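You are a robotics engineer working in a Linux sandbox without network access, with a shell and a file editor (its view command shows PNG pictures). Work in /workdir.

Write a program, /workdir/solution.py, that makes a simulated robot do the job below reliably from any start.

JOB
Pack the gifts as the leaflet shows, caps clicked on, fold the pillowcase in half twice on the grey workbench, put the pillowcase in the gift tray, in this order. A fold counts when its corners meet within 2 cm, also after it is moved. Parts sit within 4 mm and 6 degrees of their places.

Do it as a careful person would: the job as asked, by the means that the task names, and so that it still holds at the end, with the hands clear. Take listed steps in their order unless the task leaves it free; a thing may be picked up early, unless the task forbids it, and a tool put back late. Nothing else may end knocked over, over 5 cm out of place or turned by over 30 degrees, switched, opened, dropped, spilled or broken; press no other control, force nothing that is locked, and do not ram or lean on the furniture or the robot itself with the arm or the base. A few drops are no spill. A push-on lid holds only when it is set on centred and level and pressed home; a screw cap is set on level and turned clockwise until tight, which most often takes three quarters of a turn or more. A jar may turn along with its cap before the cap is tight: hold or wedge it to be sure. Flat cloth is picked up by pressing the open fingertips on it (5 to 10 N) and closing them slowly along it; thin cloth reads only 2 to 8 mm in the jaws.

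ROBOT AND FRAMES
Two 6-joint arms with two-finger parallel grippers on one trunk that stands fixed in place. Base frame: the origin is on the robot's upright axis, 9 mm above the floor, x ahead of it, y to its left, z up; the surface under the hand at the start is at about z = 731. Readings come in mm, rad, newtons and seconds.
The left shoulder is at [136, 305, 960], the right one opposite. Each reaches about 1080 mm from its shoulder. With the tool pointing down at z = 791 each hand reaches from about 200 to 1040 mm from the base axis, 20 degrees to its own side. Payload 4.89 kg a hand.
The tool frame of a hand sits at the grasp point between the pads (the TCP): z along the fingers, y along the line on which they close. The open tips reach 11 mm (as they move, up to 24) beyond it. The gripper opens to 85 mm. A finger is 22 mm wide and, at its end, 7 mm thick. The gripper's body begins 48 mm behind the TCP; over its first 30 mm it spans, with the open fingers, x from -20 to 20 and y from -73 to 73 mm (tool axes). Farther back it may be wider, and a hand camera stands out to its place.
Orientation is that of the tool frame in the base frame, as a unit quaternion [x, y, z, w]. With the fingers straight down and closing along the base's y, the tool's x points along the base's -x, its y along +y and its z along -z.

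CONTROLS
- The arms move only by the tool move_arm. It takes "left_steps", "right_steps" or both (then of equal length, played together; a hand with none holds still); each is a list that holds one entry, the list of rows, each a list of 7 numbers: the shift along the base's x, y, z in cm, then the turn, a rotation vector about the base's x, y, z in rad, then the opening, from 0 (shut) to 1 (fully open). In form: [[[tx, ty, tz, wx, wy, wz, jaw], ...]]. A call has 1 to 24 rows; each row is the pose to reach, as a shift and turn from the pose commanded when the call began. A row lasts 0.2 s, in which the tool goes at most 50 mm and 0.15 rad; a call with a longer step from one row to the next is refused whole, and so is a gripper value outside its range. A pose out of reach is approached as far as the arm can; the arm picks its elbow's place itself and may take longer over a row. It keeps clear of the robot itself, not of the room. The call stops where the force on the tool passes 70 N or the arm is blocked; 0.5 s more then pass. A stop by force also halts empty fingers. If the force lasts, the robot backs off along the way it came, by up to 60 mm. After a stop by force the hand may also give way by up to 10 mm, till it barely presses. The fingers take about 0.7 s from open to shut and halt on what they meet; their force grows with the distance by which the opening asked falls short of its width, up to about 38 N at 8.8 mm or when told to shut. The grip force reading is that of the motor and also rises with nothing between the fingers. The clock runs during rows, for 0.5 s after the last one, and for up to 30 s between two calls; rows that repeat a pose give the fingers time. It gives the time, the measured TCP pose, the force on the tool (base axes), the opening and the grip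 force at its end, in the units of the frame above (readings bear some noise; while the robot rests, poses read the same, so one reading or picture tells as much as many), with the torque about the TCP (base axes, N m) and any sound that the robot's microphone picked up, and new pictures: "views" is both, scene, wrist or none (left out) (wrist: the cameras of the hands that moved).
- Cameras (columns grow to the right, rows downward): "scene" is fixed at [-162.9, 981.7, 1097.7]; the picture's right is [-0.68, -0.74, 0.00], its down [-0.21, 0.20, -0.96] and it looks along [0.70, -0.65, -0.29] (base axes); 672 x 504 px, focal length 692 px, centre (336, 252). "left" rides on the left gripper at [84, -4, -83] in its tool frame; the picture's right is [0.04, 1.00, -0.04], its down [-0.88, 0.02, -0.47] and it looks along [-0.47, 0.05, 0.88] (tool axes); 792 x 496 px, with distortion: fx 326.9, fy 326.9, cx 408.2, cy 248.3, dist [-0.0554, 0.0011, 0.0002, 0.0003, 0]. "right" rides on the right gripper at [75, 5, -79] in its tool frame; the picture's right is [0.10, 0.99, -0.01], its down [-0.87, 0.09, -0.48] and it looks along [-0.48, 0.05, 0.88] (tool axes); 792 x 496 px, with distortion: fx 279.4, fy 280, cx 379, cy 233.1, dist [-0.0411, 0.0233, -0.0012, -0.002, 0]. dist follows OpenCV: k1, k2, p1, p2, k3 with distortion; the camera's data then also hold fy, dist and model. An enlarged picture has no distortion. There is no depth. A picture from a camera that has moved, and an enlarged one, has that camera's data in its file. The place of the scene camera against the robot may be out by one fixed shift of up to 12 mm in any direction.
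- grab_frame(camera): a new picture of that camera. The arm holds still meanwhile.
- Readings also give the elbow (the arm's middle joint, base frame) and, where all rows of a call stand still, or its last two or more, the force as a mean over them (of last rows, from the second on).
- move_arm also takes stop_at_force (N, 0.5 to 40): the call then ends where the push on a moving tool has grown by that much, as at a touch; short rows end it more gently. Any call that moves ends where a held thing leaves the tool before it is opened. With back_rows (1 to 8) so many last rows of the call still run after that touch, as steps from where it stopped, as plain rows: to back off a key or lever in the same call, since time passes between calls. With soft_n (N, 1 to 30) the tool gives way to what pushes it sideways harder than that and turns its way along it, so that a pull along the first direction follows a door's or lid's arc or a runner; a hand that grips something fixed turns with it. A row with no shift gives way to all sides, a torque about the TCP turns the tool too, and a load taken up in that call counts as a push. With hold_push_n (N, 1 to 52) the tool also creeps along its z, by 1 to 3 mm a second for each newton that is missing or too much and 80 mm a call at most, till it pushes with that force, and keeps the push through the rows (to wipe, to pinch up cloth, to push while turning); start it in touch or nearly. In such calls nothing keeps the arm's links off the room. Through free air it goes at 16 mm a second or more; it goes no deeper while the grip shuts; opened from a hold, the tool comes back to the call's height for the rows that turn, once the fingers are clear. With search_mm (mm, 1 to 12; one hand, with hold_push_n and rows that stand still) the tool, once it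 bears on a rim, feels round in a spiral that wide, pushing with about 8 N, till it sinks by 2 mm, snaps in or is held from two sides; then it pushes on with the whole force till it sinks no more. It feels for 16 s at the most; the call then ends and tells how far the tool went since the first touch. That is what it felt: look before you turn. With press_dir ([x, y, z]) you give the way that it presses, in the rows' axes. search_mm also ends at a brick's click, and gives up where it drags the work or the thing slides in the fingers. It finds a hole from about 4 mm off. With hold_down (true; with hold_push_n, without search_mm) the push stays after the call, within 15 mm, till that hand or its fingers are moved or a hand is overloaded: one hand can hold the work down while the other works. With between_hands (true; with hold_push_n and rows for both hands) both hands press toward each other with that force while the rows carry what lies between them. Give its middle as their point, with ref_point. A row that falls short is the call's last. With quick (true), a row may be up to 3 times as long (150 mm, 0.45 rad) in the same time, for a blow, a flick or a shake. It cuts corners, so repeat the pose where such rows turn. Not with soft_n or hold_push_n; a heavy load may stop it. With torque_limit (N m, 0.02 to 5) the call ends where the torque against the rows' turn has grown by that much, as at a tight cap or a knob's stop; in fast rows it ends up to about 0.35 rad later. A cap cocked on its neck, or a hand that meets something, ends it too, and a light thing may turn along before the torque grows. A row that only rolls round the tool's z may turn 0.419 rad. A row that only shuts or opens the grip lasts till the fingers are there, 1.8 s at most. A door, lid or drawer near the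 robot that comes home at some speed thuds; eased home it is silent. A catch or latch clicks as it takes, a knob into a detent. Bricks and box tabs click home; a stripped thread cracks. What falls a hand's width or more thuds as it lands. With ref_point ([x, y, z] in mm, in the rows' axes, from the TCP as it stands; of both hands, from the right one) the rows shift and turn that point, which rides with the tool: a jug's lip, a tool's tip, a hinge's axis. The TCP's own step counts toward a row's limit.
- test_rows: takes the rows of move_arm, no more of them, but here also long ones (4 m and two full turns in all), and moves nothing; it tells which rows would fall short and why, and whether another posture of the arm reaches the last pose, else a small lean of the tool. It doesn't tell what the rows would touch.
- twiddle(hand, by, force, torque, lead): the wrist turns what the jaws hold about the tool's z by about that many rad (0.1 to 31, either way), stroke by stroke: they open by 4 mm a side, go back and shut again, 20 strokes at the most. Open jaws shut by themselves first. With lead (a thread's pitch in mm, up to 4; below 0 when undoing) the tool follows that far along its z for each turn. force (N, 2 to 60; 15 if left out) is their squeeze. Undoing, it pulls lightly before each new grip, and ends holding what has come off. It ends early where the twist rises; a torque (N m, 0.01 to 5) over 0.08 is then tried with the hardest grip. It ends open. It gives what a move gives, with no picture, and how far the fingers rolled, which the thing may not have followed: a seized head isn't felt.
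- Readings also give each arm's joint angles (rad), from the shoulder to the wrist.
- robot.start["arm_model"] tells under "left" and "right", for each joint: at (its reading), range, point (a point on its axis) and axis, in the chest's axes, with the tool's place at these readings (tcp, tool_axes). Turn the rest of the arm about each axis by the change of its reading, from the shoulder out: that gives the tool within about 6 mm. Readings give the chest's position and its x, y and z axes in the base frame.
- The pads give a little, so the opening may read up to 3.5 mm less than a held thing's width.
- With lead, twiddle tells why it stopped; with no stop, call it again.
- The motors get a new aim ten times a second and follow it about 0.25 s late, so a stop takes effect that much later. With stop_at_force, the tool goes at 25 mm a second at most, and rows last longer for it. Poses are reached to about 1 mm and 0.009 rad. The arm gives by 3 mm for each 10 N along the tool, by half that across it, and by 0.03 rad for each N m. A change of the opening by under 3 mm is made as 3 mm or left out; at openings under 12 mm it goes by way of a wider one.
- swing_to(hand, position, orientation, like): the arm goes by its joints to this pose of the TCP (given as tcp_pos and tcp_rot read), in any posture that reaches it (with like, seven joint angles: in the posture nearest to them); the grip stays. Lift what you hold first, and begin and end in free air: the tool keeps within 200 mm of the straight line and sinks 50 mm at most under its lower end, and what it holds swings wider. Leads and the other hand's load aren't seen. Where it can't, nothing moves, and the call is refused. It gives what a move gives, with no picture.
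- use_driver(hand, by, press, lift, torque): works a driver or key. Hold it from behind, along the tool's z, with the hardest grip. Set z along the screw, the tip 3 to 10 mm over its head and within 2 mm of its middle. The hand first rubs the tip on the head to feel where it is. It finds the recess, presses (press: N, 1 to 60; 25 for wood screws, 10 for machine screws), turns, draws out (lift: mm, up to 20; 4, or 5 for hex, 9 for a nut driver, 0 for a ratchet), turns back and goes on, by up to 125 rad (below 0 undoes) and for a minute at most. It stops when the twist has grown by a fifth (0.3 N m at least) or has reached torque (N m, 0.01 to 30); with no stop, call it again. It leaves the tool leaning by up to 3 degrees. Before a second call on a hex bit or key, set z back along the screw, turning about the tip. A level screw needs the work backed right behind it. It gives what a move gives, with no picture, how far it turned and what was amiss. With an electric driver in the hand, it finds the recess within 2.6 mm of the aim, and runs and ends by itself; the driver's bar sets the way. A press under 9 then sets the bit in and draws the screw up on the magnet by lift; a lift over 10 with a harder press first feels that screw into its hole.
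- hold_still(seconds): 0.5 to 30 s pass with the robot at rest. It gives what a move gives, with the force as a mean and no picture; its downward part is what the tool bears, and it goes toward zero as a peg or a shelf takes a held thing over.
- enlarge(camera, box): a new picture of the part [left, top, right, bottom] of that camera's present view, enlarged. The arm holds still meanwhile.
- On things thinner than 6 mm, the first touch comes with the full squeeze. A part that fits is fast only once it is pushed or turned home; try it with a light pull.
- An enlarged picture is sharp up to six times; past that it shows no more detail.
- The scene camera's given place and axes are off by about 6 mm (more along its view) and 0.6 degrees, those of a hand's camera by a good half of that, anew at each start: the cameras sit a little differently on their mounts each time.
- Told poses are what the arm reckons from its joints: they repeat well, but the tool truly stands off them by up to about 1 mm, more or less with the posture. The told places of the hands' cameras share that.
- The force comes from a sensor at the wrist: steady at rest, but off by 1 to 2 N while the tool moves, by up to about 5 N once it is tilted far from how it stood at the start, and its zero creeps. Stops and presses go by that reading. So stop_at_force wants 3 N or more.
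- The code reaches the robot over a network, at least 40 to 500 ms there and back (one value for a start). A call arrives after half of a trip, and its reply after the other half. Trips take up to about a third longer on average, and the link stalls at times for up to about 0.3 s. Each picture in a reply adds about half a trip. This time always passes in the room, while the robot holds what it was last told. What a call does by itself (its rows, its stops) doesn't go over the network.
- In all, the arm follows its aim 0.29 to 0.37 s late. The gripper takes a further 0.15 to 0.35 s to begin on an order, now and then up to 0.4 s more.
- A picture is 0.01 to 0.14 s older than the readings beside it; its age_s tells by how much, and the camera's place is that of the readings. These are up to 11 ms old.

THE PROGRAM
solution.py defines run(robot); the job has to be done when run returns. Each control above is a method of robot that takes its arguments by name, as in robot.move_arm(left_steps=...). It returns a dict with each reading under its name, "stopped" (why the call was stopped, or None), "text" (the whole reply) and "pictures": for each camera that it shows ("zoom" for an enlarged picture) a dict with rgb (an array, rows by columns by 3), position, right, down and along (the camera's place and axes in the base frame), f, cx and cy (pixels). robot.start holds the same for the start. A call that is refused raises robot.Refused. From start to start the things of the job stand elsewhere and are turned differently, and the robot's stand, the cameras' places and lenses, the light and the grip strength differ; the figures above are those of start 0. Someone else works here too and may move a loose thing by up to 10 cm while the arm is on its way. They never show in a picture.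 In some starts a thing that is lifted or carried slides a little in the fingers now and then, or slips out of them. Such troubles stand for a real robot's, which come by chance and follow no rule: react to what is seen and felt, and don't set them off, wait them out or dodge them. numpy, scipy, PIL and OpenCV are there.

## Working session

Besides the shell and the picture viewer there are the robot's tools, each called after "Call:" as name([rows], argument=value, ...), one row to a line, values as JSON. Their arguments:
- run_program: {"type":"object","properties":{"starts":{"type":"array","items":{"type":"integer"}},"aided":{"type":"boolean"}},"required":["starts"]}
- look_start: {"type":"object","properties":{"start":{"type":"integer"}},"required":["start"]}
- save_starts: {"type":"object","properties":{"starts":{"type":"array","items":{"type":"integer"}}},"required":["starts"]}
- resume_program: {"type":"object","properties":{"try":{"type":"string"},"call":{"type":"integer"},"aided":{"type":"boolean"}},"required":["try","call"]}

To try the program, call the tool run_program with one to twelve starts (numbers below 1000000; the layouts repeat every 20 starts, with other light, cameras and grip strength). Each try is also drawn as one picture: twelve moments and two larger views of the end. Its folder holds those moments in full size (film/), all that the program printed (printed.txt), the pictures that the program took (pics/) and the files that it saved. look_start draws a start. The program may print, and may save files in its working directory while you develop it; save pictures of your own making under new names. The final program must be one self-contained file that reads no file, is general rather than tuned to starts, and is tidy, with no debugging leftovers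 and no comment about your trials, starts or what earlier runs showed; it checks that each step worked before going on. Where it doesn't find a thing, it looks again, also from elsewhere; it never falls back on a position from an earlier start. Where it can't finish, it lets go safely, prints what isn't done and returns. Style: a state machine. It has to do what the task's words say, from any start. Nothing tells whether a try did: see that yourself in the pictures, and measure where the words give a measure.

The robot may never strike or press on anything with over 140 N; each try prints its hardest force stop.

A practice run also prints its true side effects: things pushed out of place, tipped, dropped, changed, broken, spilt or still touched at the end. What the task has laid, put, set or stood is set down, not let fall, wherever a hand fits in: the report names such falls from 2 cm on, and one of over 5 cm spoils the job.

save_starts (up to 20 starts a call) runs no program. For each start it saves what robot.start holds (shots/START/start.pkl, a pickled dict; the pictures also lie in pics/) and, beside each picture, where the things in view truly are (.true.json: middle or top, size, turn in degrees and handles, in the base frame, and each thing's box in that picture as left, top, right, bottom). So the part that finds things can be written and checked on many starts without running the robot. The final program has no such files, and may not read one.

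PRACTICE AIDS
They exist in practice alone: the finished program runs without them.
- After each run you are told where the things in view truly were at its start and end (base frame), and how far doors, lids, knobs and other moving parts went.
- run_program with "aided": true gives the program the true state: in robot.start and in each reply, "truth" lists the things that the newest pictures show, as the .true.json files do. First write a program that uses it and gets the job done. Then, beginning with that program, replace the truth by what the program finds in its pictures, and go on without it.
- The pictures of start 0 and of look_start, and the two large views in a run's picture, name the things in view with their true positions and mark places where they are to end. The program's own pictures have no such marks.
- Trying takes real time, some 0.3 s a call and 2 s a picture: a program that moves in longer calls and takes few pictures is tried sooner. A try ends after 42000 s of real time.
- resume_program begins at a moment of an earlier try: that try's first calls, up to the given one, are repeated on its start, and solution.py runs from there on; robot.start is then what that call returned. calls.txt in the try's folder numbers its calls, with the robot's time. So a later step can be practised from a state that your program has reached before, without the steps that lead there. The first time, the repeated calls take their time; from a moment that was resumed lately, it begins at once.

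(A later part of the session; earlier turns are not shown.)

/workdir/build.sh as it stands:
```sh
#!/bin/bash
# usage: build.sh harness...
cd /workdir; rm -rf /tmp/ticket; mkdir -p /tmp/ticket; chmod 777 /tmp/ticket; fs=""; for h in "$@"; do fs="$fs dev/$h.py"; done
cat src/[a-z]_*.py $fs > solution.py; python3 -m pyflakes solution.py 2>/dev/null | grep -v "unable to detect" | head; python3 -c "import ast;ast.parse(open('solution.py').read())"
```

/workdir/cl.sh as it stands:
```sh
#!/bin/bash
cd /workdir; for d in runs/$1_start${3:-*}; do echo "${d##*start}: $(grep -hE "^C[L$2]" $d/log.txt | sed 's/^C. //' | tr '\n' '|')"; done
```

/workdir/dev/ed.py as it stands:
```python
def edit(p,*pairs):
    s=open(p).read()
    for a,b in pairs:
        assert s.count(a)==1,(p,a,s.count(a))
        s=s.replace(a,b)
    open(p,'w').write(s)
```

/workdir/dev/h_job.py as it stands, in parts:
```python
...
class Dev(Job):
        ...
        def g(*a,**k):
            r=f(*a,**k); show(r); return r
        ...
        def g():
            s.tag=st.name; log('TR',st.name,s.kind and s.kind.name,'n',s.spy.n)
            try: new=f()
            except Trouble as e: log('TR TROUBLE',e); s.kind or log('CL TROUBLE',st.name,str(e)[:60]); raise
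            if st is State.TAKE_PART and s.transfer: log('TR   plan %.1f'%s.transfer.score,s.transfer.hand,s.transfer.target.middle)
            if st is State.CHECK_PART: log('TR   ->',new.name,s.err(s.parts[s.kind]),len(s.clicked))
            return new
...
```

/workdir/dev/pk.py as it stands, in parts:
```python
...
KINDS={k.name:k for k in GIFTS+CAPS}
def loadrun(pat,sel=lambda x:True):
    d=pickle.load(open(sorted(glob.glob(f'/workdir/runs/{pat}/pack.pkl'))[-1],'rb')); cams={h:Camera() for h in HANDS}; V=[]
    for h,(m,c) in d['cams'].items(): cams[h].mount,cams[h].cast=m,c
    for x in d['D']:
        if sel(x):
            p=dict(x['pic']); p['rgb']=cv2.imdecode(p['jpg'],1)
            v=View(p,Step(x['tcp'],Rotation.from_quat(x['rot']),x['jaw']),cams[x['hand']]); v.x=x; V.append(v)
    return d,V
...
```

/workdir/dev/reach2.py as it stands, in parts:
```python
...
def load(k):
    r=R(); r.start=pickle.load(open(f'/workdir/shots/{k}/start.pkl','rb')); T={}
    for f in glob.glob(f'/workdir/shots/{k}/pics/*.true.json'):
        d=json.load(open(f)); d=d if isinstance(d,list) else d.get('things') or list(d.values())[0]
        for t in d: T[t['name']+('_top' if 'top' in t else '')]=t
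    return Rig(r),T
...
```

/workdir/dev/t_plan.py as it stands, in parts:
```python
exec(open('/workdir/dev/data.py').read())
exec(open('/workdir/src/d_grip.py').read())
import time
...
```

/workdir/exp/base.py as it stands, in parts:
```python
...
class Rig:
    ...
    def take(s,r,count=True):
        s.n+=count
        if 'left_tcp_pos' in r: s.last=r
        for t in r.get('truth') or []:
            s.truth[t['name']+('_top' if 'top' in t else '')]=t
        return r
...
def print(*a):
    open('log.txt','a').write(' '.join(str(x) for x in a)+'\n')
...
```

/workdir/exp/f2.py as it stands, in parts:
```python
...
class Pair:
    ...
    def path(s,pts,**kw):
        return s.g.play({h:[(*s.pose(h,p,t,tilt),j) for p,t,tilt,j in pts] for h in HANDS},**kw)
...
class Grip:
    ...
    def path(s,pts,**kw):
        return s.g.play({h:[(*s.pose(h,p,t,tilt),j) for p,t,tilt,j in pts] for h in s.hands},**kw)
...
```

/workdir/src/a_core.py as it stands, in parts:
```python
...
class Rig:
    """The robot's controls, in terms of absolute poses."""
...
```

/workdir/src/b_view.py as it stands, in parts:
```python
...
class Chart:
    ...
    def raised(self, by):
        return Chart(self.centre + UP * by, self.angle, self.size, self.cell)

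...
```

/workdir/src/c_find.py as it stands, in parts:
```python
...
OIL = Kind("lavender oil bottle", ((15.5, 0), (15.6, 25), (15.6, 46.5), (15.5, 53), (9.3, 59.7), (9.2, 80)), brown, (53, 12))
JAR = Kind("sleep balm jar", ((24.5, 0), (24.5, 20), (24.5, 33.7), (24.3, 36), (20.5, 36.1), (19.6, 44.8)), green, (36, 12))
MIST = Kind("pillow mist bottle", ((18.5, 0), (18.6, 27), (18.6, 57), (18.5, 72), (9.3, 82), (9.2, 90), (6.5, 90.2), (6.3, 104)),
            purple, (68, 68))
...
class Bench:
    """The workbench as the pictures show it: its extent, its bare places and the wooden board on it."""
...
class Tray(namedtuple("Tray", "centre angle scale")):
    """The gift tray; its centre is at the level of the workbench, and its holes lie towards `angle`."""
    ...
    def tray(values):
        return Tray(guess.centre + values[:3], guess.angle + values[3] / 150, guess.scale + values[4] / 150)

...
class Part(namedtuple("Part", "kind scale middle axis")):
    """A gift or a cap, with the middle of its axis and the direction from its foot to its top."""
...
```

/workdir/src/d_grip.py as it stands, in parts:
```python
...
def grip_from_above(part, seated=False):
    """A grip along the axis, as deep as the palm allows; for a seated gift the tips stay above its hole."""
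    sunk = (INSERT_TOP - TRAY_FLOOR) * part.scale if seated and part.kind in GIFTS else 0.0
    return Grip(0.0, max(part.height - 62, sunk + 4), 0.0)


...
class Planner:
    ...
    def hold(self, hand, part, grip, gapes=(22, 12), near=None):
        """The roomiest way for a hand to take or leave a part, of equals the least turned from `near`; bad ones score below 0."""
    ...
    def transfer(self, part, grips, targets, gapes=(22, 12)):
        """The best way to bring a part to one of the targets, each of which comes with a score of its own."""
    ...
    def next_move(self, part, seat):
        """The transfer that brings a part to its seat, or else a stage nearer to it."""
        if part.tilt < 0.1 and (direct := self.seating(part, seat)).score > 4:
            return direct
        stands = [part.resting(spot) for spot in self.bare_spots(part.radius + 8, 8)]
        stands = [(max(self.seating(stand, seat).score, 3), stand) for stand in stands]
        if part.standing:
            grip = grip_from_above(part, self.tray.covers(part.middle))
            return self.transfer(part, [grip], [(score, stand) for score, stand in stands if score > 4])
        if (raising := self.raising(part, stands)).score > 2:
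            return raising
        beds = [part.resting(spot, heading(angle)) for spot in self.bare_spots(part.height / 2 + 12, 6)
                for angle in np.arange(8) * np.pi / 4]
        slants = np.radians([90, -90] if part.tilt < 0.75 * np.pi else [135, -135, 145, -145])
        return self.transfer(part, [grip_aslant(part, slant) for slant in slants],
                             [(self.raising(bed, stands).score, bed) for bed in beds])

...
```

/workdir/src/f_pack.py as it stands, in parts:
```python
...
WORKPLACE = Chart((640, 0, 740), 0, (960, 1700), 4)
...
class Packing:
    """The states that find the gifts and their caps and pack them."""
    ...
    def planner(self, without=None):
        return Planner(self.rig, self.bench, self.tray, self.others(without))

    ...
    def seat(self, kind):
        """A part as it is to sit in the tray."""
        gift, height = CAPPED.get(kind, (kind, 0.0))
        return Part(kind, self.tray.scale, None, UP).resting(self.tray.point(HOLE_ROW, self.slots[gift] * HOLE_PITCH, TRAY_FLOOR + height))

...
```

Call:
run_program(starts=[4023,4024,4027,4029,4032,4022], aided=true)

```text
start 4023: the program ran to its end; ended at 840 s after 367 calls; force stops 0; side effects: none; picture: runs/061_start4023/film.png
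truly, at the start (base frame, mm): pillow mist bottle middle [657.0, 317.0, 798.0], turned -26.0 degrees; sleep balm jar middle [437.0, 303.0, 767.0], turned 163.0 degrees; lavender oil bottle middle [507.0, 359.0, 786.0], turned -45.0 degrees; white spray cap middle [639.0, 359.0, 758.0], turned -110.0 degrees; balm lid middle [490.0, 230.0, 752.0], turned 162.0 degrees; pillowcase middle [558.0, -12.0, 737.0], its own corners [[353.0, 146.0, 737.0], [351.0, -156.0, 737.0], [754.0, -163.0, 738.0], [756.0, 138.0, 737.0]], 100% lying open; grey workbench top [732.0, -41.0, 736.0], turned -90.0 degrees; gift tray top [497.0, -377.0, 740.0], turned -90.0 degrees; small gift board middle [562.0, 317.0, 740.0], turned -63.0 degrees; gift tray middle [539.0, -377.0, 757.0], turned -90.0 degrees; gift set leaflet middle [957.0, -128.0, 878.0], turned -99.0 degrees
truly, at the end (base frame, mm): pillow mist bottle middle [672.0, -300.0, 795.0], turned 3.0 degrees; sleep balm jar middle [673.0, -376.0, 764.0], turned 136.0 degrees; lavender oil bottle middle [671.0, -451.0, 782.0], turned -41.0 degrees; white spray cap middle [672.0, -300.0, 842.0], turned -98.0 degrees; balm lid middle [673.0, -376.0, 787.0], turned 117.0 degrees; pillowcase middle [494.0, -380.0, 744.0], its own corners [[394.0, -314.0, 747.0], [399.0, -311.0, 742.0], [397.0, -314.0, 744.0], [398.0, -308.0, 745.0]], 27% lying open; grey workbench top [732.0, -41.0, 736.0], turned -90.0 degrees; gift tray top [497.0, -377.0, 740.0], turned -90.0 degrees; gift tray middle [539.0, -377.0, 757.0], turned -90.0 degrees; small gift board middle [562.0, 317.0, 740.0], turned -63.0 degrees
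TAKE_PART: what was held slipped out of the fingers
SEAT_PART: let fall pillow mist bottle

start 4024: the program ran to its end; ended at 386 s after 162 calls; force stops 0; side effects: none; picture: runs/061_start4024/film.png
truly, at the start (base frame, mm): pillow mist bottle middle [480.0, 418.0, 795.0], turned -55.0 degrees; sleep balm jar middle [420.0, 324.0, 759.0], turned -165.0 degrees; lavender oil bottle middle [671.0, 408.0, 784.0], turned -78.0 degrees; white spray cap middle [567.0, 419.0, 759.0], turned 160.0 degrees; balm lid middle [593.0, 349.0, 754.0], turned -82.0 degrees; pillowcase middle [576.0, 43.0, 738.0], its own corners [[369.0, 198.0, 739.0], [372.0, -104.0, 739.0], [774.0, -105.0, 740.0], [772.0, 196.0, 739.0]], 100% lying open; grey workbench top [751.0, 16.0, 738.0], turned -89.0 degrees; gift tray top [525.0, -323.0, 742.0], turned -89.0 degrees; small gift board middle [555.0, 390.0, 742.0], turned -106.0 degrees; gift tray middle [562.0, -323.0, 757.0], turned -89.0 degrees
truly, at the end (base frame, mm): pillow mist bottle middle [480.0, 418.0, 795.0], turned -55.0 degrees; sleep balm jar middle [675.0, -321.0, 771.0], turned 157.0 degrees; lavender oil bottle middle [682.0, -388.0, 779.0], turned -75.0 degrees; white spray cap middle [567.0, 419.0, 759.0], turned 160.0 degrees; balm lid middle [593.0, 349.0, 754.0], turned -82.0 degrees; pillowcase middle [576.0, 43.0, 738.0], its own corners [[369.0, 198.0, 739.0], [372.0, -104.0, 739.0], [774.0, -105.0, 740.0], [772.0, 196.0, 739.0]], 100% lying open; grey workbench top [751.0, 16.0, 738.0], turned -89.0 degrees; gift tray top [525.0, -323.0, 742.0], turned -89.0 degrees; small gift board middle [555.0, 390.0, 742.0], turned -106.0 degrees; gift tray middle [562.0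, -323.0, 757.0], turned -89.0 degrees
SEAT_PART: let fall sleep balm jar
TAKE_PART: no hand fits round the sleep balm jar
TAKE_PART: no hand fits round the sleep balm jar
TAKE_PART: no hand fits round the sleep balm jar
TAKE_PART: no hand fits round the sleep balm jar
TAKE_PART: no hand fits round the sleep balm jar
TAKE_PART: no hand fits round the sleep balm jar
TAKE_PART: no hand fits round the sleep balm jar
Not done: pack the sleep balm jar; pack the pillow mist bottle; pack the balm lid; pack the white spray cap; fold the pillowcase in half; fold it in half again; lay it neatly in the gift tray.

start 4027: the program ran to its end; ended at 814 s after 385 calls; force stops 0; side effects: none; picture: runs/061_start4027/film.png
truly, at the start (base frame, mm): pillow mist bottle middle [569.0, 178.0, 799.0], turned -91.0 degrees; sleep balm jar middle [641.0, 262.0, 775.0], turned 179.0 degrees; lavender oil bottle middle [754.0, 289.0, 793.0], turned 111.0 degrees; white spray cap middle [703.0, 269.0, 766.0], turned -61.0 degrees; balm lid middle [818.0, 185.0, 759.0], turned -177.0 degrees; pillowcase middle [695.0, -99.0, 744.0], its own corners [[519.0, 90.0, 744.0], [468.0, -207.0, 744.0], [864.0, -280.0, 745.0], [915.0, 17.0, 744.0]], 100% lying open; grey workbench top [862.0, -156.0, 743.0], turned -99.0 degrees; gift tray top [575.0, -449.0, 747.0], turned -99.0 degrees; small gift board middle [769.0, 232.0, 747.0], turned -91.0 degrees; gift tray middle [617.0, -456.0, 764.0], turned -99.0 degrees
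truly, at the end (base frame, mm): pillow mist bottle middle [761.0, -401.0, 803.0], turned -91.0 degrees; sleep balm jar middle [750.0, -476.0, 771.0], turned 167.0 degrees; lavender oil bottle middle [736.0, -553.0, 790.0], turned 138.0 degrees; white spray cap middle [761.0, -401.0, 850.0], turned -53.0 degrees; balm lid middle [750.0, -476.0, 794.0], turned -173.0 degrees; pillowcase middle [568.0, -450.0, 753.0], its own corners [[485.0, -363.0, 755.0], [491.0, -361.0, 749.0], [489.0, -361.0, 751.0], [490.0, -361.0, 753.0]], 26% lying open; grey workbench top [862.0, -156.0, 743.0], turned -99.0 degrees; gift tray top [575.0, -449.0, 747.0], turned -99.0 degrees; gift tray middle [617.0, -456.0, 764.0], turned -99.0 degrees
SEAT_PART: let fall lavender oil bottle
TAKE_PART: what was held slipped out of the fingers

start 4029: the program ran to its end; ended at 249 s after 113 calls; force stops 0; side effects: none; picture: runs/061_start4029/film.png
truly, at the start (base frame, mm): pillow mist bottle middle [771.0, 96.0, 799.0], turned 62.0 degrees; sleep balm jar middle [652.0, 238.0, 776.0], turned 154.0 degrees; lavender oil bottle middle [814.0, 312.0, 760.0], turned 167.0 degrees; white spray cap middle [843.0, 134.0, 767.0], turned 100.0 degrees; balm lid middle [687.0, 149.0, 760.0], turned 57.0 degrees; pillowcase middle [689.0, -140.0, 745.0], its own corners [[530.0, 64.0, 745.0], [453.0, -227.0, 745.0], [841.0, -335.0, 746.0], [918.0, -44.0, 745.0]], 100% lying open; grey workbench top [850.0, -212.0, 744.0], turned -104.0 degrees; gift tray top [538.0, -478.0, 748.0], turned -104.0 degrees; small gift board middle [749.0, 192.0, 748.0], turned -104.0 degrees; gift tray middle [578.0, -488.0, 765.0], turned -104.0 degrees
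truly, at the end (base frame, mm): pillow mist bottle middle [771.0, 96.0, 799.0], turned 62.0 degrees; sleep balm jar middle [652.0, 238.0, 776.0], turned 154.0 degrees; lavender oil bottle middle [814.0, 312.0, 760.0], turned 167.0 degrees; white spray cap middle [843.0, 134.0, 767.0], turned 100.0 degrees; balm lid middle [687.0, 149.0, 760.0], turned 57.0 degrees; pillowcase middle [533.0, -479.0, 754.0], its own corners [[458.0, -382.0, 757.0], [466.0, -382.0, 750.0], [468.0, -382.0, 753.0], [466.0, -380.0, 755.0]], 27% lying open; grey workbench top [850.0, -212.0, 744.0], turned -104.0 degrees; gift tray top [538.0, -478.0, 748.0], turned -104.0 degrees; gift tray middle [578.0, -488.0, 765.0], turned -104.0 degrees

start 4032: the program ran to its end; ended at 270 s after 108 calls; force stops 0; side effects: none; picture: runs/061_start4032/film.png
truly, at the start (base frame, mm): pillow mist bottle middle [539.0, 95.0, 803.0], turned -4.0 degrees; sleep balm jar middle [502.0, 199.0, 772.0], turned 177.0 degrees; lavender oil bottle middle [641.0, 201.0, 790.0], turned -66.0 degrees; white spray cap middle [751.0, 102.0, 763.0], turned -3.0 degrees; balm lid middle [798.0, 147.0, 756.0], turned -66.0 degrees; pillowcase middle [602.0, -167.0, 740.0], its own corners [[441.0, 35.0, 740.0], [367.0, -257.0, 740.0], [756.0, -361.0, 742.0], [830.0, -69.0, 740.0]], 100% lying open; grey workbench top [764.0, -238.0, 740.0], turned -104.0 degrees; gift tray top [453.0, -507.0, 744.0], turned -104.0 degrees; small gift board middle [649.0, 142.0, 744.0], turned -92.0 degrees; gift tray middle [495.0, -517.0, 761.0], turned -104.0 degrees; gift set leaflet middle [958.0, -319.0, 874.0], turned -104.0 degrees
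truly, at the end (base frame, mm): pillow mist bottle middle [539.0, 95.0, 803.0], turned -4.0 degrees; sleep balm jar middle [502.0, 199.0, 772.0], turned 177.0 degrees; lavender oil bottle middle [641.0, 201.0, 790.0], turned -66.0 degrees; white spray cap middle [751.0, 102.0, 763.0], turned -3.0 degrees; balm lid middle [798.0, 147.0, 756.0], turned -66.0 degrees; pillowcase middle [444.0, -510.0, 748.0], its own corners [[372.0, -417.0, 750.0], [381.0, -413.0, 745.0], [375.0, -414.0, 747.0], [374.0, -415.0, 748.0]], 25% lying open; grey workbench top [764.0, -238.0, 740.0], turned -104.0 degrees; gift tray top [453.0, -507.0, 744.0], turned -104.0 degrees; gift tray middle [495.0, -517.0, 761.0], turned -104.0 degrees

start 4022: the program ran to its end; ended at 235 s after 106 calls; force stops 0; side effects: none; picture: runs/061_start4022/film.png
truly, at the start (base frame, mm): pillow mist bottle middle [635.0, 298.0, 797.0], turned -36.0 degrees; sleep balm jar middle [423.0, 363.0, 765.0], turned 90.0 degrees; lavender oil bottle middle [471.0, 255.0, 786.0], turned 107.0 degrees; white spray cap middle [612.0, 198.0, 761.0], turned 61.0 degrees; balm lid middle [395.0, 218.0, 755.0], turned -38.0 degrees; pillowcase middle [519.0, -63.0, 740.0], its own corners [[335.0, 120.0, 740.0], [295.0, -179.0, 740.0], [694.0, -237.0, 741.0], [734.0, 61.0, 740.0]], 100% lying open; grey workbench top [688.0, -114.0, 739.0], turned -97.0 degrees; gift tray top [415.0, -418.0, 743.0], turned -97.0 degrees; gift set leaflet middle [905.0, -176.0, 870.0], turned -117.0 degrees; small gift board middle [497.0, 267.0, 743.0], turned -97.0 degrees; gift tray middle [453.0, -423.0, 758.0], turned -97.0 degrees
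truly, at the end (base frame, mm): pillow mist bottle middle [635.0, 298.0, 797.0], turned -36.0 degrees; sleep balm jar middle [423.0, 363.0, 765.0], turned 90.0 degrees; lavender oil bottle middle [471.0, 255.0, 786.0], turned 107.0 degrees; white spray cap middle [612.0, 198.0, 761.0], turned 61.0 degrees; balm lid middle [395.0, 218.0, 755.0], turned -38.0 degrees; pillowcase middle [404.0, -422.0, 748.0], its own corners [[320.0, -336.0, 750.0], [323.0, -335.0, 745.0], [324.0, -336.0, 747.0], [327.0, -333.0, 748.0]], 26% lying open; grey workbench top [688.0, -114.0, 739.0], turned -97.0 degrees; gift tray top [415.0, -418.0, 743.0], turned -97.0 degrees; gift tray middle [453.0, -423.0, 758.0], turned -97.0 degrees; small gift board middle [497.0, 267.0, 743.0], turned -97.0 degrees
```

```bash
cd /workdir; ./cl.sh 061 | grep -o "^[0-9]*:\|F2 G[0-9]*\|END G.*" | tr '\n' ' '; echo; python3 - <<'E'
exec(open('dev/ed.py').read())
edit('src/d_grip.py',('''            return self.transfer(part, [grip], [(score''','''            grips = [grip._replace(slant=slant) for slant in ((0.0, part.tilt, -part.tilt) if part.tilt > 0.3 else (0.0,))]
            return self.transfer(part, grips, [(score'''))
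E
cat > dev/t25.py <<'E'
import sys,time,types; sys.path.insert(0,'/workdir/dev')
from pk import *
for s in sys.argv[1:]:
    d,A=loadrun(s); V=[v for v in A if v.x['tag']=='FIND_PART' and v.x['zoom']]; x=V[-1].x; k=KINDS[x['kind']]
    P=Packing.__new__(Packing); P.rig=Rig(types.SimpleNamespace(start=pickle.load(open('/workdir/shots/4/start.pkl','rb')))); P.tray=Tray(*x['tray'])
    P.bench=Bench([v for v in A if v.x['tag']=='SURVEY' and not v.x['zoom']],WORKPLACE.raised(P.level-740)); P.parts={KINDS[n]:Part(KINDS[n],P.tray.scale,*p) for n,p in x['parts'].items()}; P.slots={OIL:-1,JAR:0,MIST:1}
    part=P.parts[k]; pl=P.planner(k); g=grip_from_above(part,True)
    print(part.axis.round(2),[round(pl.hold('right',part,g._replace(slant=a)).score,1) for a in (0,part.tilt,-part.tilt)])
    t=pl.next_move(part,P.seat(k)); print(t.score,t.hand,t.take and t.take.rot.as_matrix().round(2).T.tolist(),t.target and t.target.middle)
E
python3 dev/t25.py 061_start4024 060_start4024
```

```text
4022: F2 G6 END G8 (s0.71 d6 151x201)| 4023: F2 G12 END G8 (s0.65 d9 152x203)| 4024: 4027: F2 G7 END G9 (s0.80 d5 149x204)| 4029: F2 G10 END G11 (s0.74 d7 149x203)| 4032: F2 G9 END G11 (s0.76 d8 149x195)| 
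[0.6 0.  0.8] [-inf, np.float64(7.9), np.float64(11.4)]
7.872508551399517 right [[0.92, -0.39, 0.06], [-0.4, -0.87, 0.29], [-0.06, -0.29, -0.95]] [ 570.  -160.   758.2]
[0.4 0.  0.9] [np.float64(7.6), np.float64(5.2), np.float64(12.1)]
7.526138647142262 right [[-0.81, -0.5, 0.31], [-0.47, 0.87, 0.18], [-0.36, -0.0, -0.93]] [ 570.  -160.   758.2]
```

```bash
cd /workdir; grep -n "grips = " src/d_grip.py; ./build.sh h_base h_job x5
```

```text
168:            grips = [grip._replace(slant=slant) for slant in ((0.0, part.tilt, -part.tilt) if part.tilt > 0.3 else (0.0,))]
```

Call:
run_program(starts=[4024,4044], aided=true)

```text
start 4024: the program ran to its end; ended at 820 s after 397 calls; force stops 0; side effects: none; picture: runs/062_start4024/film.png
truly, at the start (base frame, mm): pillow mist bottle middle [480.0, 418.0, 795.0], turned -55.0 degrees; sleep balm jar middle [420.0, 324.0, 759.0], turned -165.0 degrees; lavender oil bottle middle [671.0, 408.0, 784.0], turned -78.0 degrees; white spray cap middle [567.0, 419.0, 759.0], turned 160.0 degrees; balm lid middle [593.0, 349.0, 754.0], turned -82.0 degrees; pillowcase middle [576.0, 43.0, 738.0], its own corners [[369.0, 198.0, 739.0], [372.0, -104.0, 739.0], [774.0, -105.0, 740.0], [772.0, 196.0, 739.0]], 100% lying open; grey workbench top [751.0, 16.0, 738.0], turned -89.0 degrees; gift tray top [525.0, -323.0, 742.0], turned -89.0 degrees; small gift board middle [555.0, 390.0, 742.0], turned -106.0 degrees; gift tray middle [562.0, -323.0, 757.0], turned -89.0 degrees
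truly, at the end (base frame, mm): pillow mist bottle middle [680.0, -251.0, 790.0], turned -98.0 degrees; sleep balm jar middle [682.0, -320.0, 763.0], turned -172.0 degrees; lavender oil bottle middle [683.0, -388.0, 779.0], turned -78.0 degrees; white spray cap middle [680.0, -251.0, 832.0], turned 151.0 degrees; balm lid middle [682.0, -320.0, 783.0], turned -68.0 degrees; pillowcase middle [519.0, -324.0, 746.0], its own corners [[424.0, -253.0, 748.0], [428.0, -249.0, 743.0], [424.0, -249.0, 745.0], [426.0, -251.0, 747.0]], 27% lying open; grey workbench top [751.0, 16.0, 738.0], turned -89.0 degrees; gift tray top [525.0, -323.0, 742.0], turned -89.0 degrees; small gift board middle [555.0, 390.0, 742.0], turned -106.0 degrees; gift tray middle [562.0, -322.0, 757.0], turned -89.0 degrees
SEAT_PART: let fall sleep balm jar
TAKE_PART: what was held slipped out of the fingers

start 4044: the program ran to its end; ended at 836 s after 385 calls; force stops 0; side effects: none; picture: runs/062_start4044/film.png
truly, at the start (base frame, mm): pillow mist bottle middle [480.0, 418.0, 795.0], turned -55.0 degrees; sleep balm jar middle [420.0, 324.0, 759.0], turned -165.0 degrees; lavender oil bottle middle [671.0, 408.0, 784.0], turned -78.0 degrees; white spray cap middle [567.0, 419.0, 759.0], turned 160.0 degrees; balm lid middle [593.0, 349.0, 754.0], turned -82.0 degrees; pillowcase middle [576.0, 43.0, 738.0], its own corners [[369.0, 198.0, 739.0], [372.0, -104.0, 739.0], [774.0, -105.0, 740.0], [772.0, 196.0, 739.0]], 100% lying open; grey workbench top [751.0, 16.0, 738.0], turned -89.0 degrees; gift tray top [525.0, -323.0, 742.0], turned -89.0 degrees; small gift board middle [555.0, 390.0, 742.0], turned -106.0 degrees; gift tray middle [562.0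, -323.0, 757.0], turned -89.0 degrees; gift set leaflet middle [945.0, 4.0, 875.0], turned -80.0 degrees
truly, at the end (base frame, mm): pillow mist bottle middle [680.0, -251.0, 790.0], turned -98.0 degrees; sleep balm jar middle [682.0, -319.0, 763.0], turned 131.0 degrees; lavender oil bottle middle [682.0, -388.0, 779.0], turned -77.0 degrees; white spray cap middle [680.0, -251.0, 832.0], turned 141.0 degrees; balm lid middle [682.0, -319.0, 783.0], turned -132.0 degrees; pillowcase middle [515.0, -325.0, 748.0], its own corners [[414.0, -259.0, 750.0], [423.0, -249.0, 743.0], [421.0, -250.0, 746.0], [424.0, -253.0, 747.0]], 26% lying open; grey workbench top [751.0, 16.0, 738.0], turned -89.0 degrees; gift tray top [525.0, -323.0, 742.0], turned -89.0 degrees; small gift board middle [555.0, 390.0, 742.0], turned -106.0 degrees; gift tray middle [562.0, -322.0, 757.0], turned -89.0 degrees
SEAT_PART: let fall sleep balm jar
```

```bash
cd /workdir; ./build.sh; rm -rf src_bak_063; cp -r src src_bak_063; cp solution.py cand_063.py; wc -l solution.py; tail -3 solution.py; grep -cE "truth|pickle|imwrite|log\.txt|open\(" solution.py; grep -n "print(" solution.py
```

```text
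2197 solution.py

def run(robot):
    Job(robot).work()
0
2173:        print("Not done: " + "; ".join(undone) + ".")
2191:                print(f"{state.name}: {trouble}")
```

Call:
run_program(starts=[6008,6009,6010,6011,6013,6015,6017,6019,6000,6001], aided=false)

```text
start 6008: the program ran to its end; ended at 1254 s after 488 calls; force stops 0; side effects: none; picture: runs/063_start6008/film.png
truly, at the start (base frame, mm): pillow mist bottle middle [598.0, 461.0, 810.0], turned 132.0 degrees; sleep balm jar middle [416.0, 514.0, 777.0], turned -55.0 degrees; lavender oil bottle middle [451.0, 429.0, 798.0], turned -88.0 degrees; white spray cap middle [553.0, 418.0, 772.0], turned -125.0 degrees; balm lid middle [656.0, 378.0, 766.0], turned 75.0 degrees; pillowcase middle [612.0, 130.0, 750.0], its own corners [[399.0, 278.0, 750.0], [412.0, -23.0, 750.0], [815.0, -11.0, 752.0], [802.0, 290.0, 750.0]], 100% lying open; grey workbench top [787.0, 110.0, 750.0], turned -87.0 degrees; gift tray top [570.0, -237.0, 753.0], turned -87.0 degrees; small gift board middle [560.0, 448.0, 754.0], turned -95.0 degrees
truly, at the end (base frame, mm): pillow mist bottle middle [733.0, -155.0, 805.0], turned 87.0 degrees; sleep balm jar middle [738.0, -228.0, 776.0], turned -34.0 degrees; lavender oil bottle middle [740.0, -300.0, 793.0], turned -88.0 degrees; white spray cap middle [733.0, -155.0, 850.0], turned -143.0 degrees; balm lid middle [738.0, -228.0, 798.0], turned 105.0 degrees; pillowcase middle [609.0, 112.0, 755.0], its own corners [[404.0, 242.0, 751.0], [477.0, -51.0, 750.0], [742.0, -54.0, 753.0], [802.0, 240.0, 751.0]], 87% lying open; grey workbench top [787.0, 110.0, 750.0], turned -87.0 degrees; gift tray top [570.0, -237.0, 753.0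], turned -87.0 degrees; small gift board middle [560.0, 448.0, 754.0], turned -95.0 degrees
FOLD_ONCE: the fingers do not raise a pleat
FOLD_ONCE: the pillowcase does not lie as it should
FOLD_ONCE: the pillowcase does not lie as it should
FOLD_ONCE: the pillowcase does not lie as it should
FOLD_ONCE: the pillowcase does not lie as it should
FOLD_ONCE: the pillowcase does not lie as it should
FOLD_ONCE: the pillowcase does not lie as it should
FOLD_ONCE: the pillowcase does not lie as it should
FOLD_ONCE: the pillowcase does not lie as it should
FOLD_ONCE: the pillowcase does not lie as it should
FOLD_ONCE: the pillowcase does not lie as it should
FOLD_ONCE: the pillowcase does not lie as it should
Not done: fold the pillowcase in half; fold it in half again; lay it neatly in the gift tray.

start 6009: the program ran to its end; ended at 796 s after 315 calls; force stops 0; side effects: none; picture: runs/063_start6009/film.png
truly, at the start (base frame, mm): pillow mist bottle middle [771.0, 96.0, 799.0], turned 62.0 degrees; sleep balm jar middle [652.0, 238.0, 776.0], turned 154.0 degrees; lavender oil bottle middle [814.0, 312.0, 760.0], turned 167.0 degrees; white spray cap middle [843.0, 134.0, 767.0], turned 100.0 degrees; balm lid middle [687.0, 149.0, 760.0], turned 57.0 degrees; pillowcase middle [689.0, -140.0, 745.0], its own corners [[530.0, 64.0, 745.0], [453.0, -227.0, 745.0], [841.0, -335.0, 746.0], [918.0, -44.0, 745.0]], 100% lying open; grey workbench top [850.0, -212.0, 744.0], turned -104.0 degrees; gift tray top [538.0, -478.0, 748.0], turned -104.0 degrees; small gift board middle [749.0, 192.0, 748.0], turned -104.0 degrees; gift tray middle [578.0, -488.0, 765.0], turned -104.0 degrees
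truly, at the end (base frame, mm): pillow mist bottle middle [729.0, -447.0, 804.0], turned 62.0 degrees; sleep balm jar middle [710.0, -522.0, 772.0], turned -161.0 degrees; lavender oil bottle middle [689.0, -596.0, 791.0], turned -138.0 degrees; white spray cap middle [729.0, -447.0, 851.0], turned 101.0 degrees; balm lid middle [710.0, -522.0, 795.0], turned 87.0 degrees; pillowcase middle [538.0, -480.0, 752.0], its own corners [[469.0, -386.0, 755.0], [467.0, -387.0, 749.0], [464.0, -389.0, 752.0], [466.0, -383.0, 753.0]], 26% lying open; grey workbench top [850.0, -212.0, 744.0], turned -104.0 degrees; gift tray top [538.0, -478.0, 748.0], turned -104.0 degrees; gift tray middle [579.0, -488.0, 765.0], turned -104.0 degrees

start 6010: the program ran to its end; ended at 737 s after 346 calls; force stops 0; side effects: none; picture: runs/063_start6010/film.png
truly, at the start (base frame, mm): pillow mist bottle middle [697.0, 282.0, 799.0], turned 156.0 degrees; sleep balm jar middle [488.0, 337.0, 768.0], turned 90.0 degrees; lavender oil bottle middle [732.0, 214.0, 787.0], turned -3.0 degrees; white spray cap middle [728.0, 347.0, 762.0], turned -174.0 degrees; balm lid middle [611.0, 273.0, 756.0], turned -81.0 degrees; pillowcase middle [609.0, -26.0, 741.0], its own corners [[428.0, 159.0, 741.0], [385.0, -140.0, 741.0], [783.0, -202.0, 743.0], [826.0, 96.0, 741.0]], 100% lying open; grey workbench top [778.0, -79.0, 740.0], turned -98.0 degrees; gift tray top [501.0, -379.0, 744.0], turned -98.0 degrees; small gift board middle [634.0, 313.0, 744.0], turned -109.0 degrees; gift tray middle [540.0, -385.0, 760.0], turned -98.0 degrees
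truly, at the end (base frame, mm): pillow mist bottle middle [672.0, -332.0, 795.0], turned -160.0 degrees; sleep balm jar middle [663.0, -401.0, 766.0], turned 96.0 degrees; lavender oil bottle middle [653.0, -471.0, 784.0], turned -6.0 degrees; white spray cap middle [672.0, -332.0, 839.0], turned -178.0 degrees; balm lid middle [663.0, -401.0, 788.0], turned -81.0 degrees; pillowcase middle [497.0, -380.0, 749.0], its own corners [[413.0, -296.0, 751.0], [416.0, -292.0, 745.0], [413.0, -293.0, 748.0], [417.0, -293.0, 750.0]], 26% lying open; grey workbench top [778.0, -79.0, 740.0], turned -98.0 degrees; gift tray top [501.0, -379.0, 744.0], turned -98.0 degrees; gift tray middle [540.0, -385.0, 760.0], turned -98.0 degrees

start 6011: the program ran to its end; ended at 760 s after 329 calls; force stops 0; side effects: none; picture: runs/063_start6011/film.png
truly, at the start (base frame, mm): pillow mist bottle middle [686.0, 474.0, 788.0], turned 19.0 degrees; sleep balm jar middle [471.0, 454.0, 760.0], turned -93.0 degrees; lavender oil bottle middle [604.0, 486.0, 777.0], turned 39.0 degrees; white spray cap middle [451.0, 379.0, 752.0], turned -112.0 degrees; balm lid middle [565.0, 428.0, 747.0], turned -178.0 degrees; pillowcase middle [686.0, 133.0, 731.0], its own corners [[451.0, 242.0, 731.0], [515.0, -52.0, 731.0], [910.0, 29.0, 733.0], [846.0, 323.0, 731.0]], 100% lying open; grey workbench top [862.0, 142.0, 731.0], turned -77.0 degrees; gift tray top [709.0, -236.0, 734.0], turned -77.0 degrees; small gift board middle [577.0, 458.0, 735.0], turned -77.0 degrees; gift tray middle [746.0, -227.0, 749.0], turned -77.0 degrees
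truly, at the end (base frame, mm): pillow mist bottle middle [848.0, -135.0, 783.0], turned 78.0 degrees; sleep balm jar middle [863.0, -200.0, 756.0], turned 11.0 degrees; lavender oil bottle middle [878.0, -266.0, 772.0], turned 69.0 degrees; white spray cap middle [848.0, -135.0, 825.0], turned -82.0 degrees; balm lid middle [863.0, -200.0, 776.0], turned -132.0 degrees; pillowcase middle [702.0, -239.0, 738.0], its own corners [[596.0, -190.0, 741.0], [597.0, -185.0, 735.0], [595.0, -188.0, 738.0], [596.0, -181.0, 738.0]], 26% lying open; grey workbench top [862.0, 142.0, 731.0], turned -77.0 degrees; gift tray top [710.0, -236.0, 734.0], turned -77.0 degrees; small gift board middle [577.0, 458.0, 735.0], turned -77.0 degrees

start 6013: the program ran to its end; ended at 760 s after 321 calls; force stops 0; side effects: none; picture: runs/063_start6013/film.png
truly, at the start (base frame, mm): pillow mist bottle middle [616.0, 467.0, 796.0], turned 94.0 degrees; sleep balm jar middle [378.0, 436.0, 765.0], turned -8.0 degrees; lavender oil bottle middle [450.0, 527.0, 784.0], turned -128.0 degrees; white spray cap middle [457.0, 462.0, 756.0], turned -153.0 degrees; balm lid middle [496.0, 393.0, 746.0], turned -2.0 degrees; pillowcase middle [614.0, 148.0, 734.0], its own corners [[378.0, 253.0, 734.0], [448.0, -41.0, 734.0], [841.0, 48.0, 735.0], [771.0, 341.0, 734.0]], 100% lying open; grey workbench top [791.0, 161.0, 733.0], turned -76.0 degrees; gift tray top [641.0, -221.0, 737.0], turned -76.0 degrees; small gift board middle [493.0, 489.0, 737.0], turned -68.0 degrees; gift tray middle [682.0, -211.0, 754.0], turned -76.0 degrees
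truly, at the end (base frame, mm): pillow mist bottle middle [794.0, -102.0, 793.0], turned 94.0 degrees; sleep balm jar middle [815.0, -177.0, 761.0], turned -69.0 degrees; lavender oil bottle middle [831.0, -252.0, 780.0], turned -127.0 degrees; white spray cap middle [794.0, -102.0, 840.0], turned -153.0 degrees; balm lid middle [815.0, -177.0, 784.0], turned 19.0 degrees; pillowcase middle [636.0, -219.0, 741.0], its own corners [[528.0, -176.0, 743.0], [527.0, -171.0, 739.0], [526.0, -174.0, 741.0], [528.0, -168.0, 742.0]], 27% lying open; grey workbench top [791.0, 161.0, 733.0], turned -76.0 degrees; gift tray top [641.0, -221.0, 737.0], turned -76.0 degrees; small gift board middle [493.0, 489.0, 737.0], turned -68.0 degrees

start 6015: the program ran to its end; ended at 856 s after 345 calls; force stops 0; side effects: none; picture: runs/063_start6015/film.png
truly, at the start (base frame, mm): pillow mist bottle middle [498.0, 318.0, 779.0], turned 36.0 degrees; sleep balm jar middle [786.0, 441.0, 751.0], turned -68.0 degrees; lavender oil bottle middle [582.0, 460.0, 776.0], turned -145.0 degrees; white spray cap middle [630.0, 378.0, 752.0], turned -155.0 degrees; balm lid middle [707.0, 411.0, 746.0], turned 17.0 degrees; pillowcase middle [627.0, 47.0, 731.0], its own corners [[441.0, 227.0, 731.0], [406.0, -73.0, 731.0], [805.0, -124.0, 733.0], [840.0, 175.0, 731.0]], 100% lying open; grey workbench top [797.0, -1.0, 731.0], turned -96.0 degrees; gift tray top [531.0, -309.0, 734.0], turned -96.0 degrees; small gift board middle [637.0, 389.0, 735.0], turned -108.0 degrees; gift tray middle [567.0, -313.0, 749.0], turned -96.0 degrees
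truly, at the end (base frame, mm): pillow mist bottle middle [692.0, -260.0, 783.0], turned 80.0 degrees; sleep balm jar middle [684.0, -326.0, 755.0], turned -40.0 degrees; lavender oil bottle middle [676.0, -392.0, 771.0], turned -100.0 degrees; white spray cap middle [692.0, -260.0, 824.0], turned -155.0 degrees; balm lid middle [684.0, -326.0, 775.0], turned -13.0 degrees; pillowcase middle [527.0, -307.0, 739.0], its own corners [[426.0, -240.0, 742.0], [436.0, -234.0, 735.0], [433.0, -237.0, 738.0], [434.0, -231.0, 740.0]], 27% lying open; grey workbench top [797.0, -1.0, 731.0], turned -96.0 degrees; gift tray top [531.0, -309.0, 734.0], turned -96.0 degrees; small gift board middle [637.0, 389.0, 735.0], turned -108.0 degrees; gift tray middle [567.0, -313.0, 749.0], turned -96.0 degrees

start 6017: the program ran to its end; ended at 736 s after 349 calls; force stops 0; side effects: none; picture: runs/063_start6017/film.png
truly, at the start (base frame, mm): pillow mist bottle middle [664.0, 523.0, 754.0], turned 122.0 degrees; sleep balm jar middle [415.0, 399.0, 766.0], turned 150.0 degrees; lavender oil bottle middle [636.0, 381.0, 776.0], turned 119.0 degrees; white spray cap middle [501.0, 461.0, 758.0], turned 21.0 degrees; balm lid middle [451.0, 310.0, 751.0], turned -104.0 degrees; pillowcase middle [603.0, 79.0, 735.0], its own corners [[378.0, 207.0, 736.0], [419.0, -92.0, 736.0], [818.0, -43.0, 737.0], [778.0, 256.0, 736.0]], 100% lying open; grey workbench top [780.0, 75.0, 735.0], turned -82.0 degrees; gift tray top [594.0, -291.0, 739.0], turned -82.0 degrees; small gift board middle [494.0, 405.0, 739.0], turned -60.0 degrees; gift tray middle [635.0, -285.0, 755.0], turned -82.0 degrees
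truly, at the end (base frame, mm): pillow mist bottle middle [753.0, -193.0, 792.0], turned 34.0 degrees; sleep balm jar middle [765.0, -265.0, 762.0], turned 90.0 degrees; lavender oil bottle middle [773.0, -338.0, 780.0], turned 119.0 degrees; white spray cap middle [753.0, -193.0, 837.0], turned 28.0 degrees; balm lid middle [765.0, -265.0, 784.0], turned -132.0 degrees; pillowcase middle [590.0, -292.0, 743.0], its own corners [[487.0, -235.0, 746.0], [490.0, -228.0, 740.0], [487.0, -229.0, 743.0], [488.0, -231.0, 744.0]], 26% lying open; grey workbench top [780.0, 75.0, 735.0], turned -82.0 degrees; gift tray top [595.0, -290.0, 739.0], turned -82.0 degrees; small gift board middle [494.0, 405.0, 739.0], turned -60.0 degrees

start 6019: the program ran to its end; ended at 723 s after 332 calls; force stops 0; side effects: none; picture: runs/063_start6019/film.png
truly, at the start (base frame, mm): pillow mist bottle middle [602.0, 481.0, 747.0], turned 3.0 degrees; sleep balm jar middle [379.0, 308.0, 755.0], turned 33.0 degrees; lavender oil bottle middle [539.0, 437.0, 768.0], turned 25.0 degrees; white spray cap middle [417.0, 389.0, 751.0], turned -164.0 degrees; balm lid middle [474.0, 436.0, 742.0], turned -97.0 degrees; pillowcase middle [576.0, 67.0, 731.0], its own corners [[359.0, 207.0, 731.0], [382.0, -94.0, 731.0], [784.0, -67.0, 732.0], [761.0, 233.0, 731.0]], 100% lying open; grey workbench top [753.0, 52.0, 730.0], turned -85.0 degrees; gift tray top [550.0, -302.0, 734.0], turned -85.0 degrees; small gift board middle [530.0, 344.0, 734.0], turned -90.0 degrees; gift tray middle [587.0, -299.0, 749.0], turned -85.0 degrees
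truly, at the end (base frame, mm): pillow mist bottle middle [700.0, -221.0, 783.0], turned -61.0 degrees; sleep balm jar middle [706.0, -287.0, 755.0], turned 43.0 degrees; lavender oil bottle middle [711.0, -354.0, 771.0], turned 55.0 degrees; white spray cap middle [700.0, -221.0, 824.0], turned -179.0 degrees; balm lid middle [706.0, -287.0, 775.0], turned -80.0 degrees; pillowcase middle [548.0, -299.0, 738.0], its own corners [[445.0, -242.0, 741.0], [446.0, -235.0, 735.0], [446.0, -236.0, 737.0], [447.0, -237.0, 739.0]], 28% lying open; grey workbench top [753.0, 52.0, 730.0], turned -85.0 degrees; gift tray top [550.0, -302.0, 734.0], turned -85.0 degrees; small gift board middle [530.0, 344.0, 734.0], turned -90.0 degrees

start 6000: the program ran to its end; ended at 1390 s after 593 calls; force stops 0; side effects: none; picture: runs/063_start6000/film.png
truly, at the start (base frame, mm): pillow mist bottle middle [691.0, 629.0, 791.0], turned -49.0 degrees; sleep balm jar middle [500.0, 508.0, 761.0], turned 4.0 degrees; lavender oil bottle middle [606.0, 560.0, 779.0], turned 139.0 degrees; white spray cap middle [718.0, 522.0, 753.0], turned -111.0 degrees; balm lid middle [599.0, 443.0, 747.0], turned 126.0 degrees; pillowcase middle [688.0, 192.0, 731.0], its own corners [[452.0, 298.0, 732.0], [520.0, 4.0, 732.0], [914.0, 90.0, 733.0], [846.0, 383.0, 732.0]], 100% lying open; grey workbench top [864.0, 203.0, 731.0], turned -76.0 degrees; gift tray top [715.0, -177.0, 735.0], turned -76.0 degrees; small gift board middle [616.0, 522.0, 735.0], turned -65.0 degrees; gift tray middle [753.0, -168.0, 751.0], turned -76.0 degrees
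truly, at the end (base frame, mm): pillow mist bottle middle [858.0, -68.0, 787.0], turned -79.0 degrees; sleep balm jar middle [875.0, -139.0, 757.0], turned 94.0 degrees; lavender oil bottle middle [892.0, -207.0, 775.0], turned 139.0 degrees; white spray cap middle [718.0, 522.0, 753.0], turned -111.0 degrees; balm lid middle [875.0, -139.0, 779.0], turned 126.0 degrees; pillowcase middle [688.0, 192.0, 731.0], its own corners [[452.0, 298.0, 732.0], [520.0, 4.0, 732.0], [914.0, 90.0, 733.0], [846.0, 383.0, 732.0]], 100% lying open; grey workbench top [864.0, 203.0, 731.0], turned -76.0 degrees; gift tray top [715.0, -177.0, 735.0], turned -76.0 degrees; small gift board middle [616.0, 522.0, 735.0], turned -65.0 degrees
Not done: pack the white spray cap; fold the pillowcase in half; fold it in half again; lay it neatly in the gift tray.

start 6001: the program ran to its end; ended at 737 s after 340 calls; force stops 0; side effects: none; picture: runs/063_start6001/film.png
truly, at the start (base frame, mm): pillow mist bottle middle [639.0, 324.0, 788.0], turned 152.0 degrees; sleep balm jar middle [489.0, 311.0, 761.0], turned -63.0 degrees; lavender oil bottle middle [625.0, 209.0, 777.0], turned -41.0 degrees; white spray cap middle [753.0, 229.0, 753.0], turned 15.0 degrees; balm lid middle [709.0, 295.0, 747.0], turned -1.0 degrees; pillowcase middle [638.0, -65.0, 732.0], its own corners [[434.0, 94.0, 732.0], [431.0, -208.0, 732.0], [833.0, -218.0, 733.0], [837.0, 84.0, 732.0]], 100% lying open; grey workbench top [812.0, -96.0, 731.0], turned -90.0 degrees; gift tray top [579.0, -430.0, 735.0], turned -90.0 degrees; small gift board middle [622.0, 269.0, 735.0], turned -110.0 degrees; gift tray middle [616.0, -430.0, 750.0], turned -90.0 degrees
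truly, at the end (base frame, mm): pillow mist bottle middle [736.0, -363.0, 783.0], turned 114.0 degrees; sleep balm jar middle [734.0, -430.0, 756.0], turned -33.0 degrees; lavender oil bottle middle [734.0, -498.0, 772.0], turned -34.0 degrees; white spray cap middle [736.0, -363.0, 825.0], turned 14.0 degrees; balm lid middle [734.0, -430.0, 776.0], turned -31.0 degrees; pillowcase middle [571.0, -436.0, 739.0], its own corners [[469.0, -373.0, 743.0], [479.0, -366.0, 736.0], [475.0, -367.0, 739.0], [476.0, -363.0, 740.0]], 27% lying open; grey workbench top [812.0, -96.0, 731.0], turned -90.0 degrees; gift tray top [579.0, -430.0, 735.0], turned -90.0 degrees; gift tray middle [616.0, -430.0, 750.0], turned -90.0 degrees
SET_DOWN: what was held slipped out of the fingers
```

```bash
cd /workdir; cat > dev/up.py <<'E'
# pictures of an unaided try
import json,glob,sys,os,numpy as np
def pics(run):
    out=[]
    for f in sorted(glob.glob(f'/workdir/runs/{run}/pics/*.json'),key=lambda f:int(os.path.basename(f).split('_')[0])):
        j=json.load(open(f)); j['file']=f[:-5]+'.png'; j['name']=os.path.basename(f)[:-5]; out.append(j)
    return out
if __name__=='__main__':
    for j in pics(sys.argv[1]):
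        if int(sys.argv[2])<=int(j['name'].split('_')[0])<=int(sys.argv[3]): print(j['name'],np.round(j['position']).astype(int).tolist(),end='; ')
E
python3 dev/up.py 063_start6008 255 310; echo; sed -n 238,275p runs/063_start6008/calls.txt | awk '{printf "%s:%s:%s ",$1,$2,substr($4,1,1)}'; echo; ls runs/063_start6008/film; python3 dev/up.py 063_start6000 225 330
```

```text
255_zoom [602, -110, 1038]; 257_right [624, -368, 1037]; 258_zoom [624, -368, 1037]; 261_left [512, 587, 1012]; 262_zoom [512, 587, 1012]; 265_left [380, 423, 1012]; 266_zoom [380, 423, 1012]; 268_left [503, 251, 1012]; 269_zoom [503, 251, 1012]; 271_zoom [530, 345, 897]; 285_zoom [623, 6, 890]; 291_zoom [721, -116, 990]; 292_zoom [721, -116, 990]; 305_right [586, -51, 1090]; 306_zoom [586, -51, 1090]; 308_right [632, -304, 1090]; 309_zoom [632, -304, 1090]; 
238:650.5:m 239:652.5:m 240:656.5:m 241:658.3:m 242:659.9:m 243:665.7:m 244:671.2:m 245:671.8:e 246:673.4:m 247:676.0:m 248:678.5:m 249:680.2:m 250:683.8:m 251:684.3:e 252:685.0:e 253:688.0:m 254:690.0:m 255:694.8:m 256:696.9:m 257:699.1:m 258:700.6:m 259:703.5:m 260:706.0:m 261:708.5:m 262:710.5:m 263:714.1:m 264:714.6:g 265:715.4:e 266:720.0:m 267:720.5:g 268:721.2:e 269:725.1:m 270:725.6:g 271:726.3:g 272:730.9:m 273:731.4:g 274:732.1:g 275:736.7:m 
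00_0s.png
01_48s.png
02_105s.png
03_156s.png
04_233s.png
05_299s.png
06_421s.png
07_522s.png
08_721s.png
09_996s.png
10_1110s.png
11_1254s.png
226_left [320, 479, 1012]; 227_zoom [320, 479, 1012]; 230_left [479, 327, 1012]; 231_zoom [479, 327, 1012]; 233_zoom [493, 425, 901]; 247_zoom [654, 51, 892]; 253_zoom [845, -168, 967]; 254_zoom [845, -168, 967]; 262_right [732, -26, 1000]; 263_zoom [732, -26, 1000]; 265_right [767, -286, 1001]; 266_zoom [767, -286, 1001]; 269_left [669, 816, 995]; 270_zoom [668, 816, 995]; 272_left [593, 610, 996]; 273_zoom [593, 610, 996]; 276_left [772, 481, 996]; 277_zoom [772, 481, 996]; 279_left [594, 783, 1030]; 280_zoom [594, 783, 1030]; 282_left [516, 577, 1031]; 283_zoom [516, 577, 1031]; 285_left [693, 447, 1031]; 286_zoom [693, 447, 1031]; 288_zoom [685, 547, 960]; 302_zoom [630, -8, 952]; 309_zoom [820, -48, 953]; 310_zoom [820, -48, 953]; 317_right [707, 32, 1030]; 318_zoom [707, 32, 1030]; 320_right [762, -224, 1030]; 321_zoom [762, -224, 1030]; 324_left [549, 618, 989]; 325_zoom [549, 618, 989]; 328_left [417, 442, 989]; 329_zoom [417, 442, 989]; 
```

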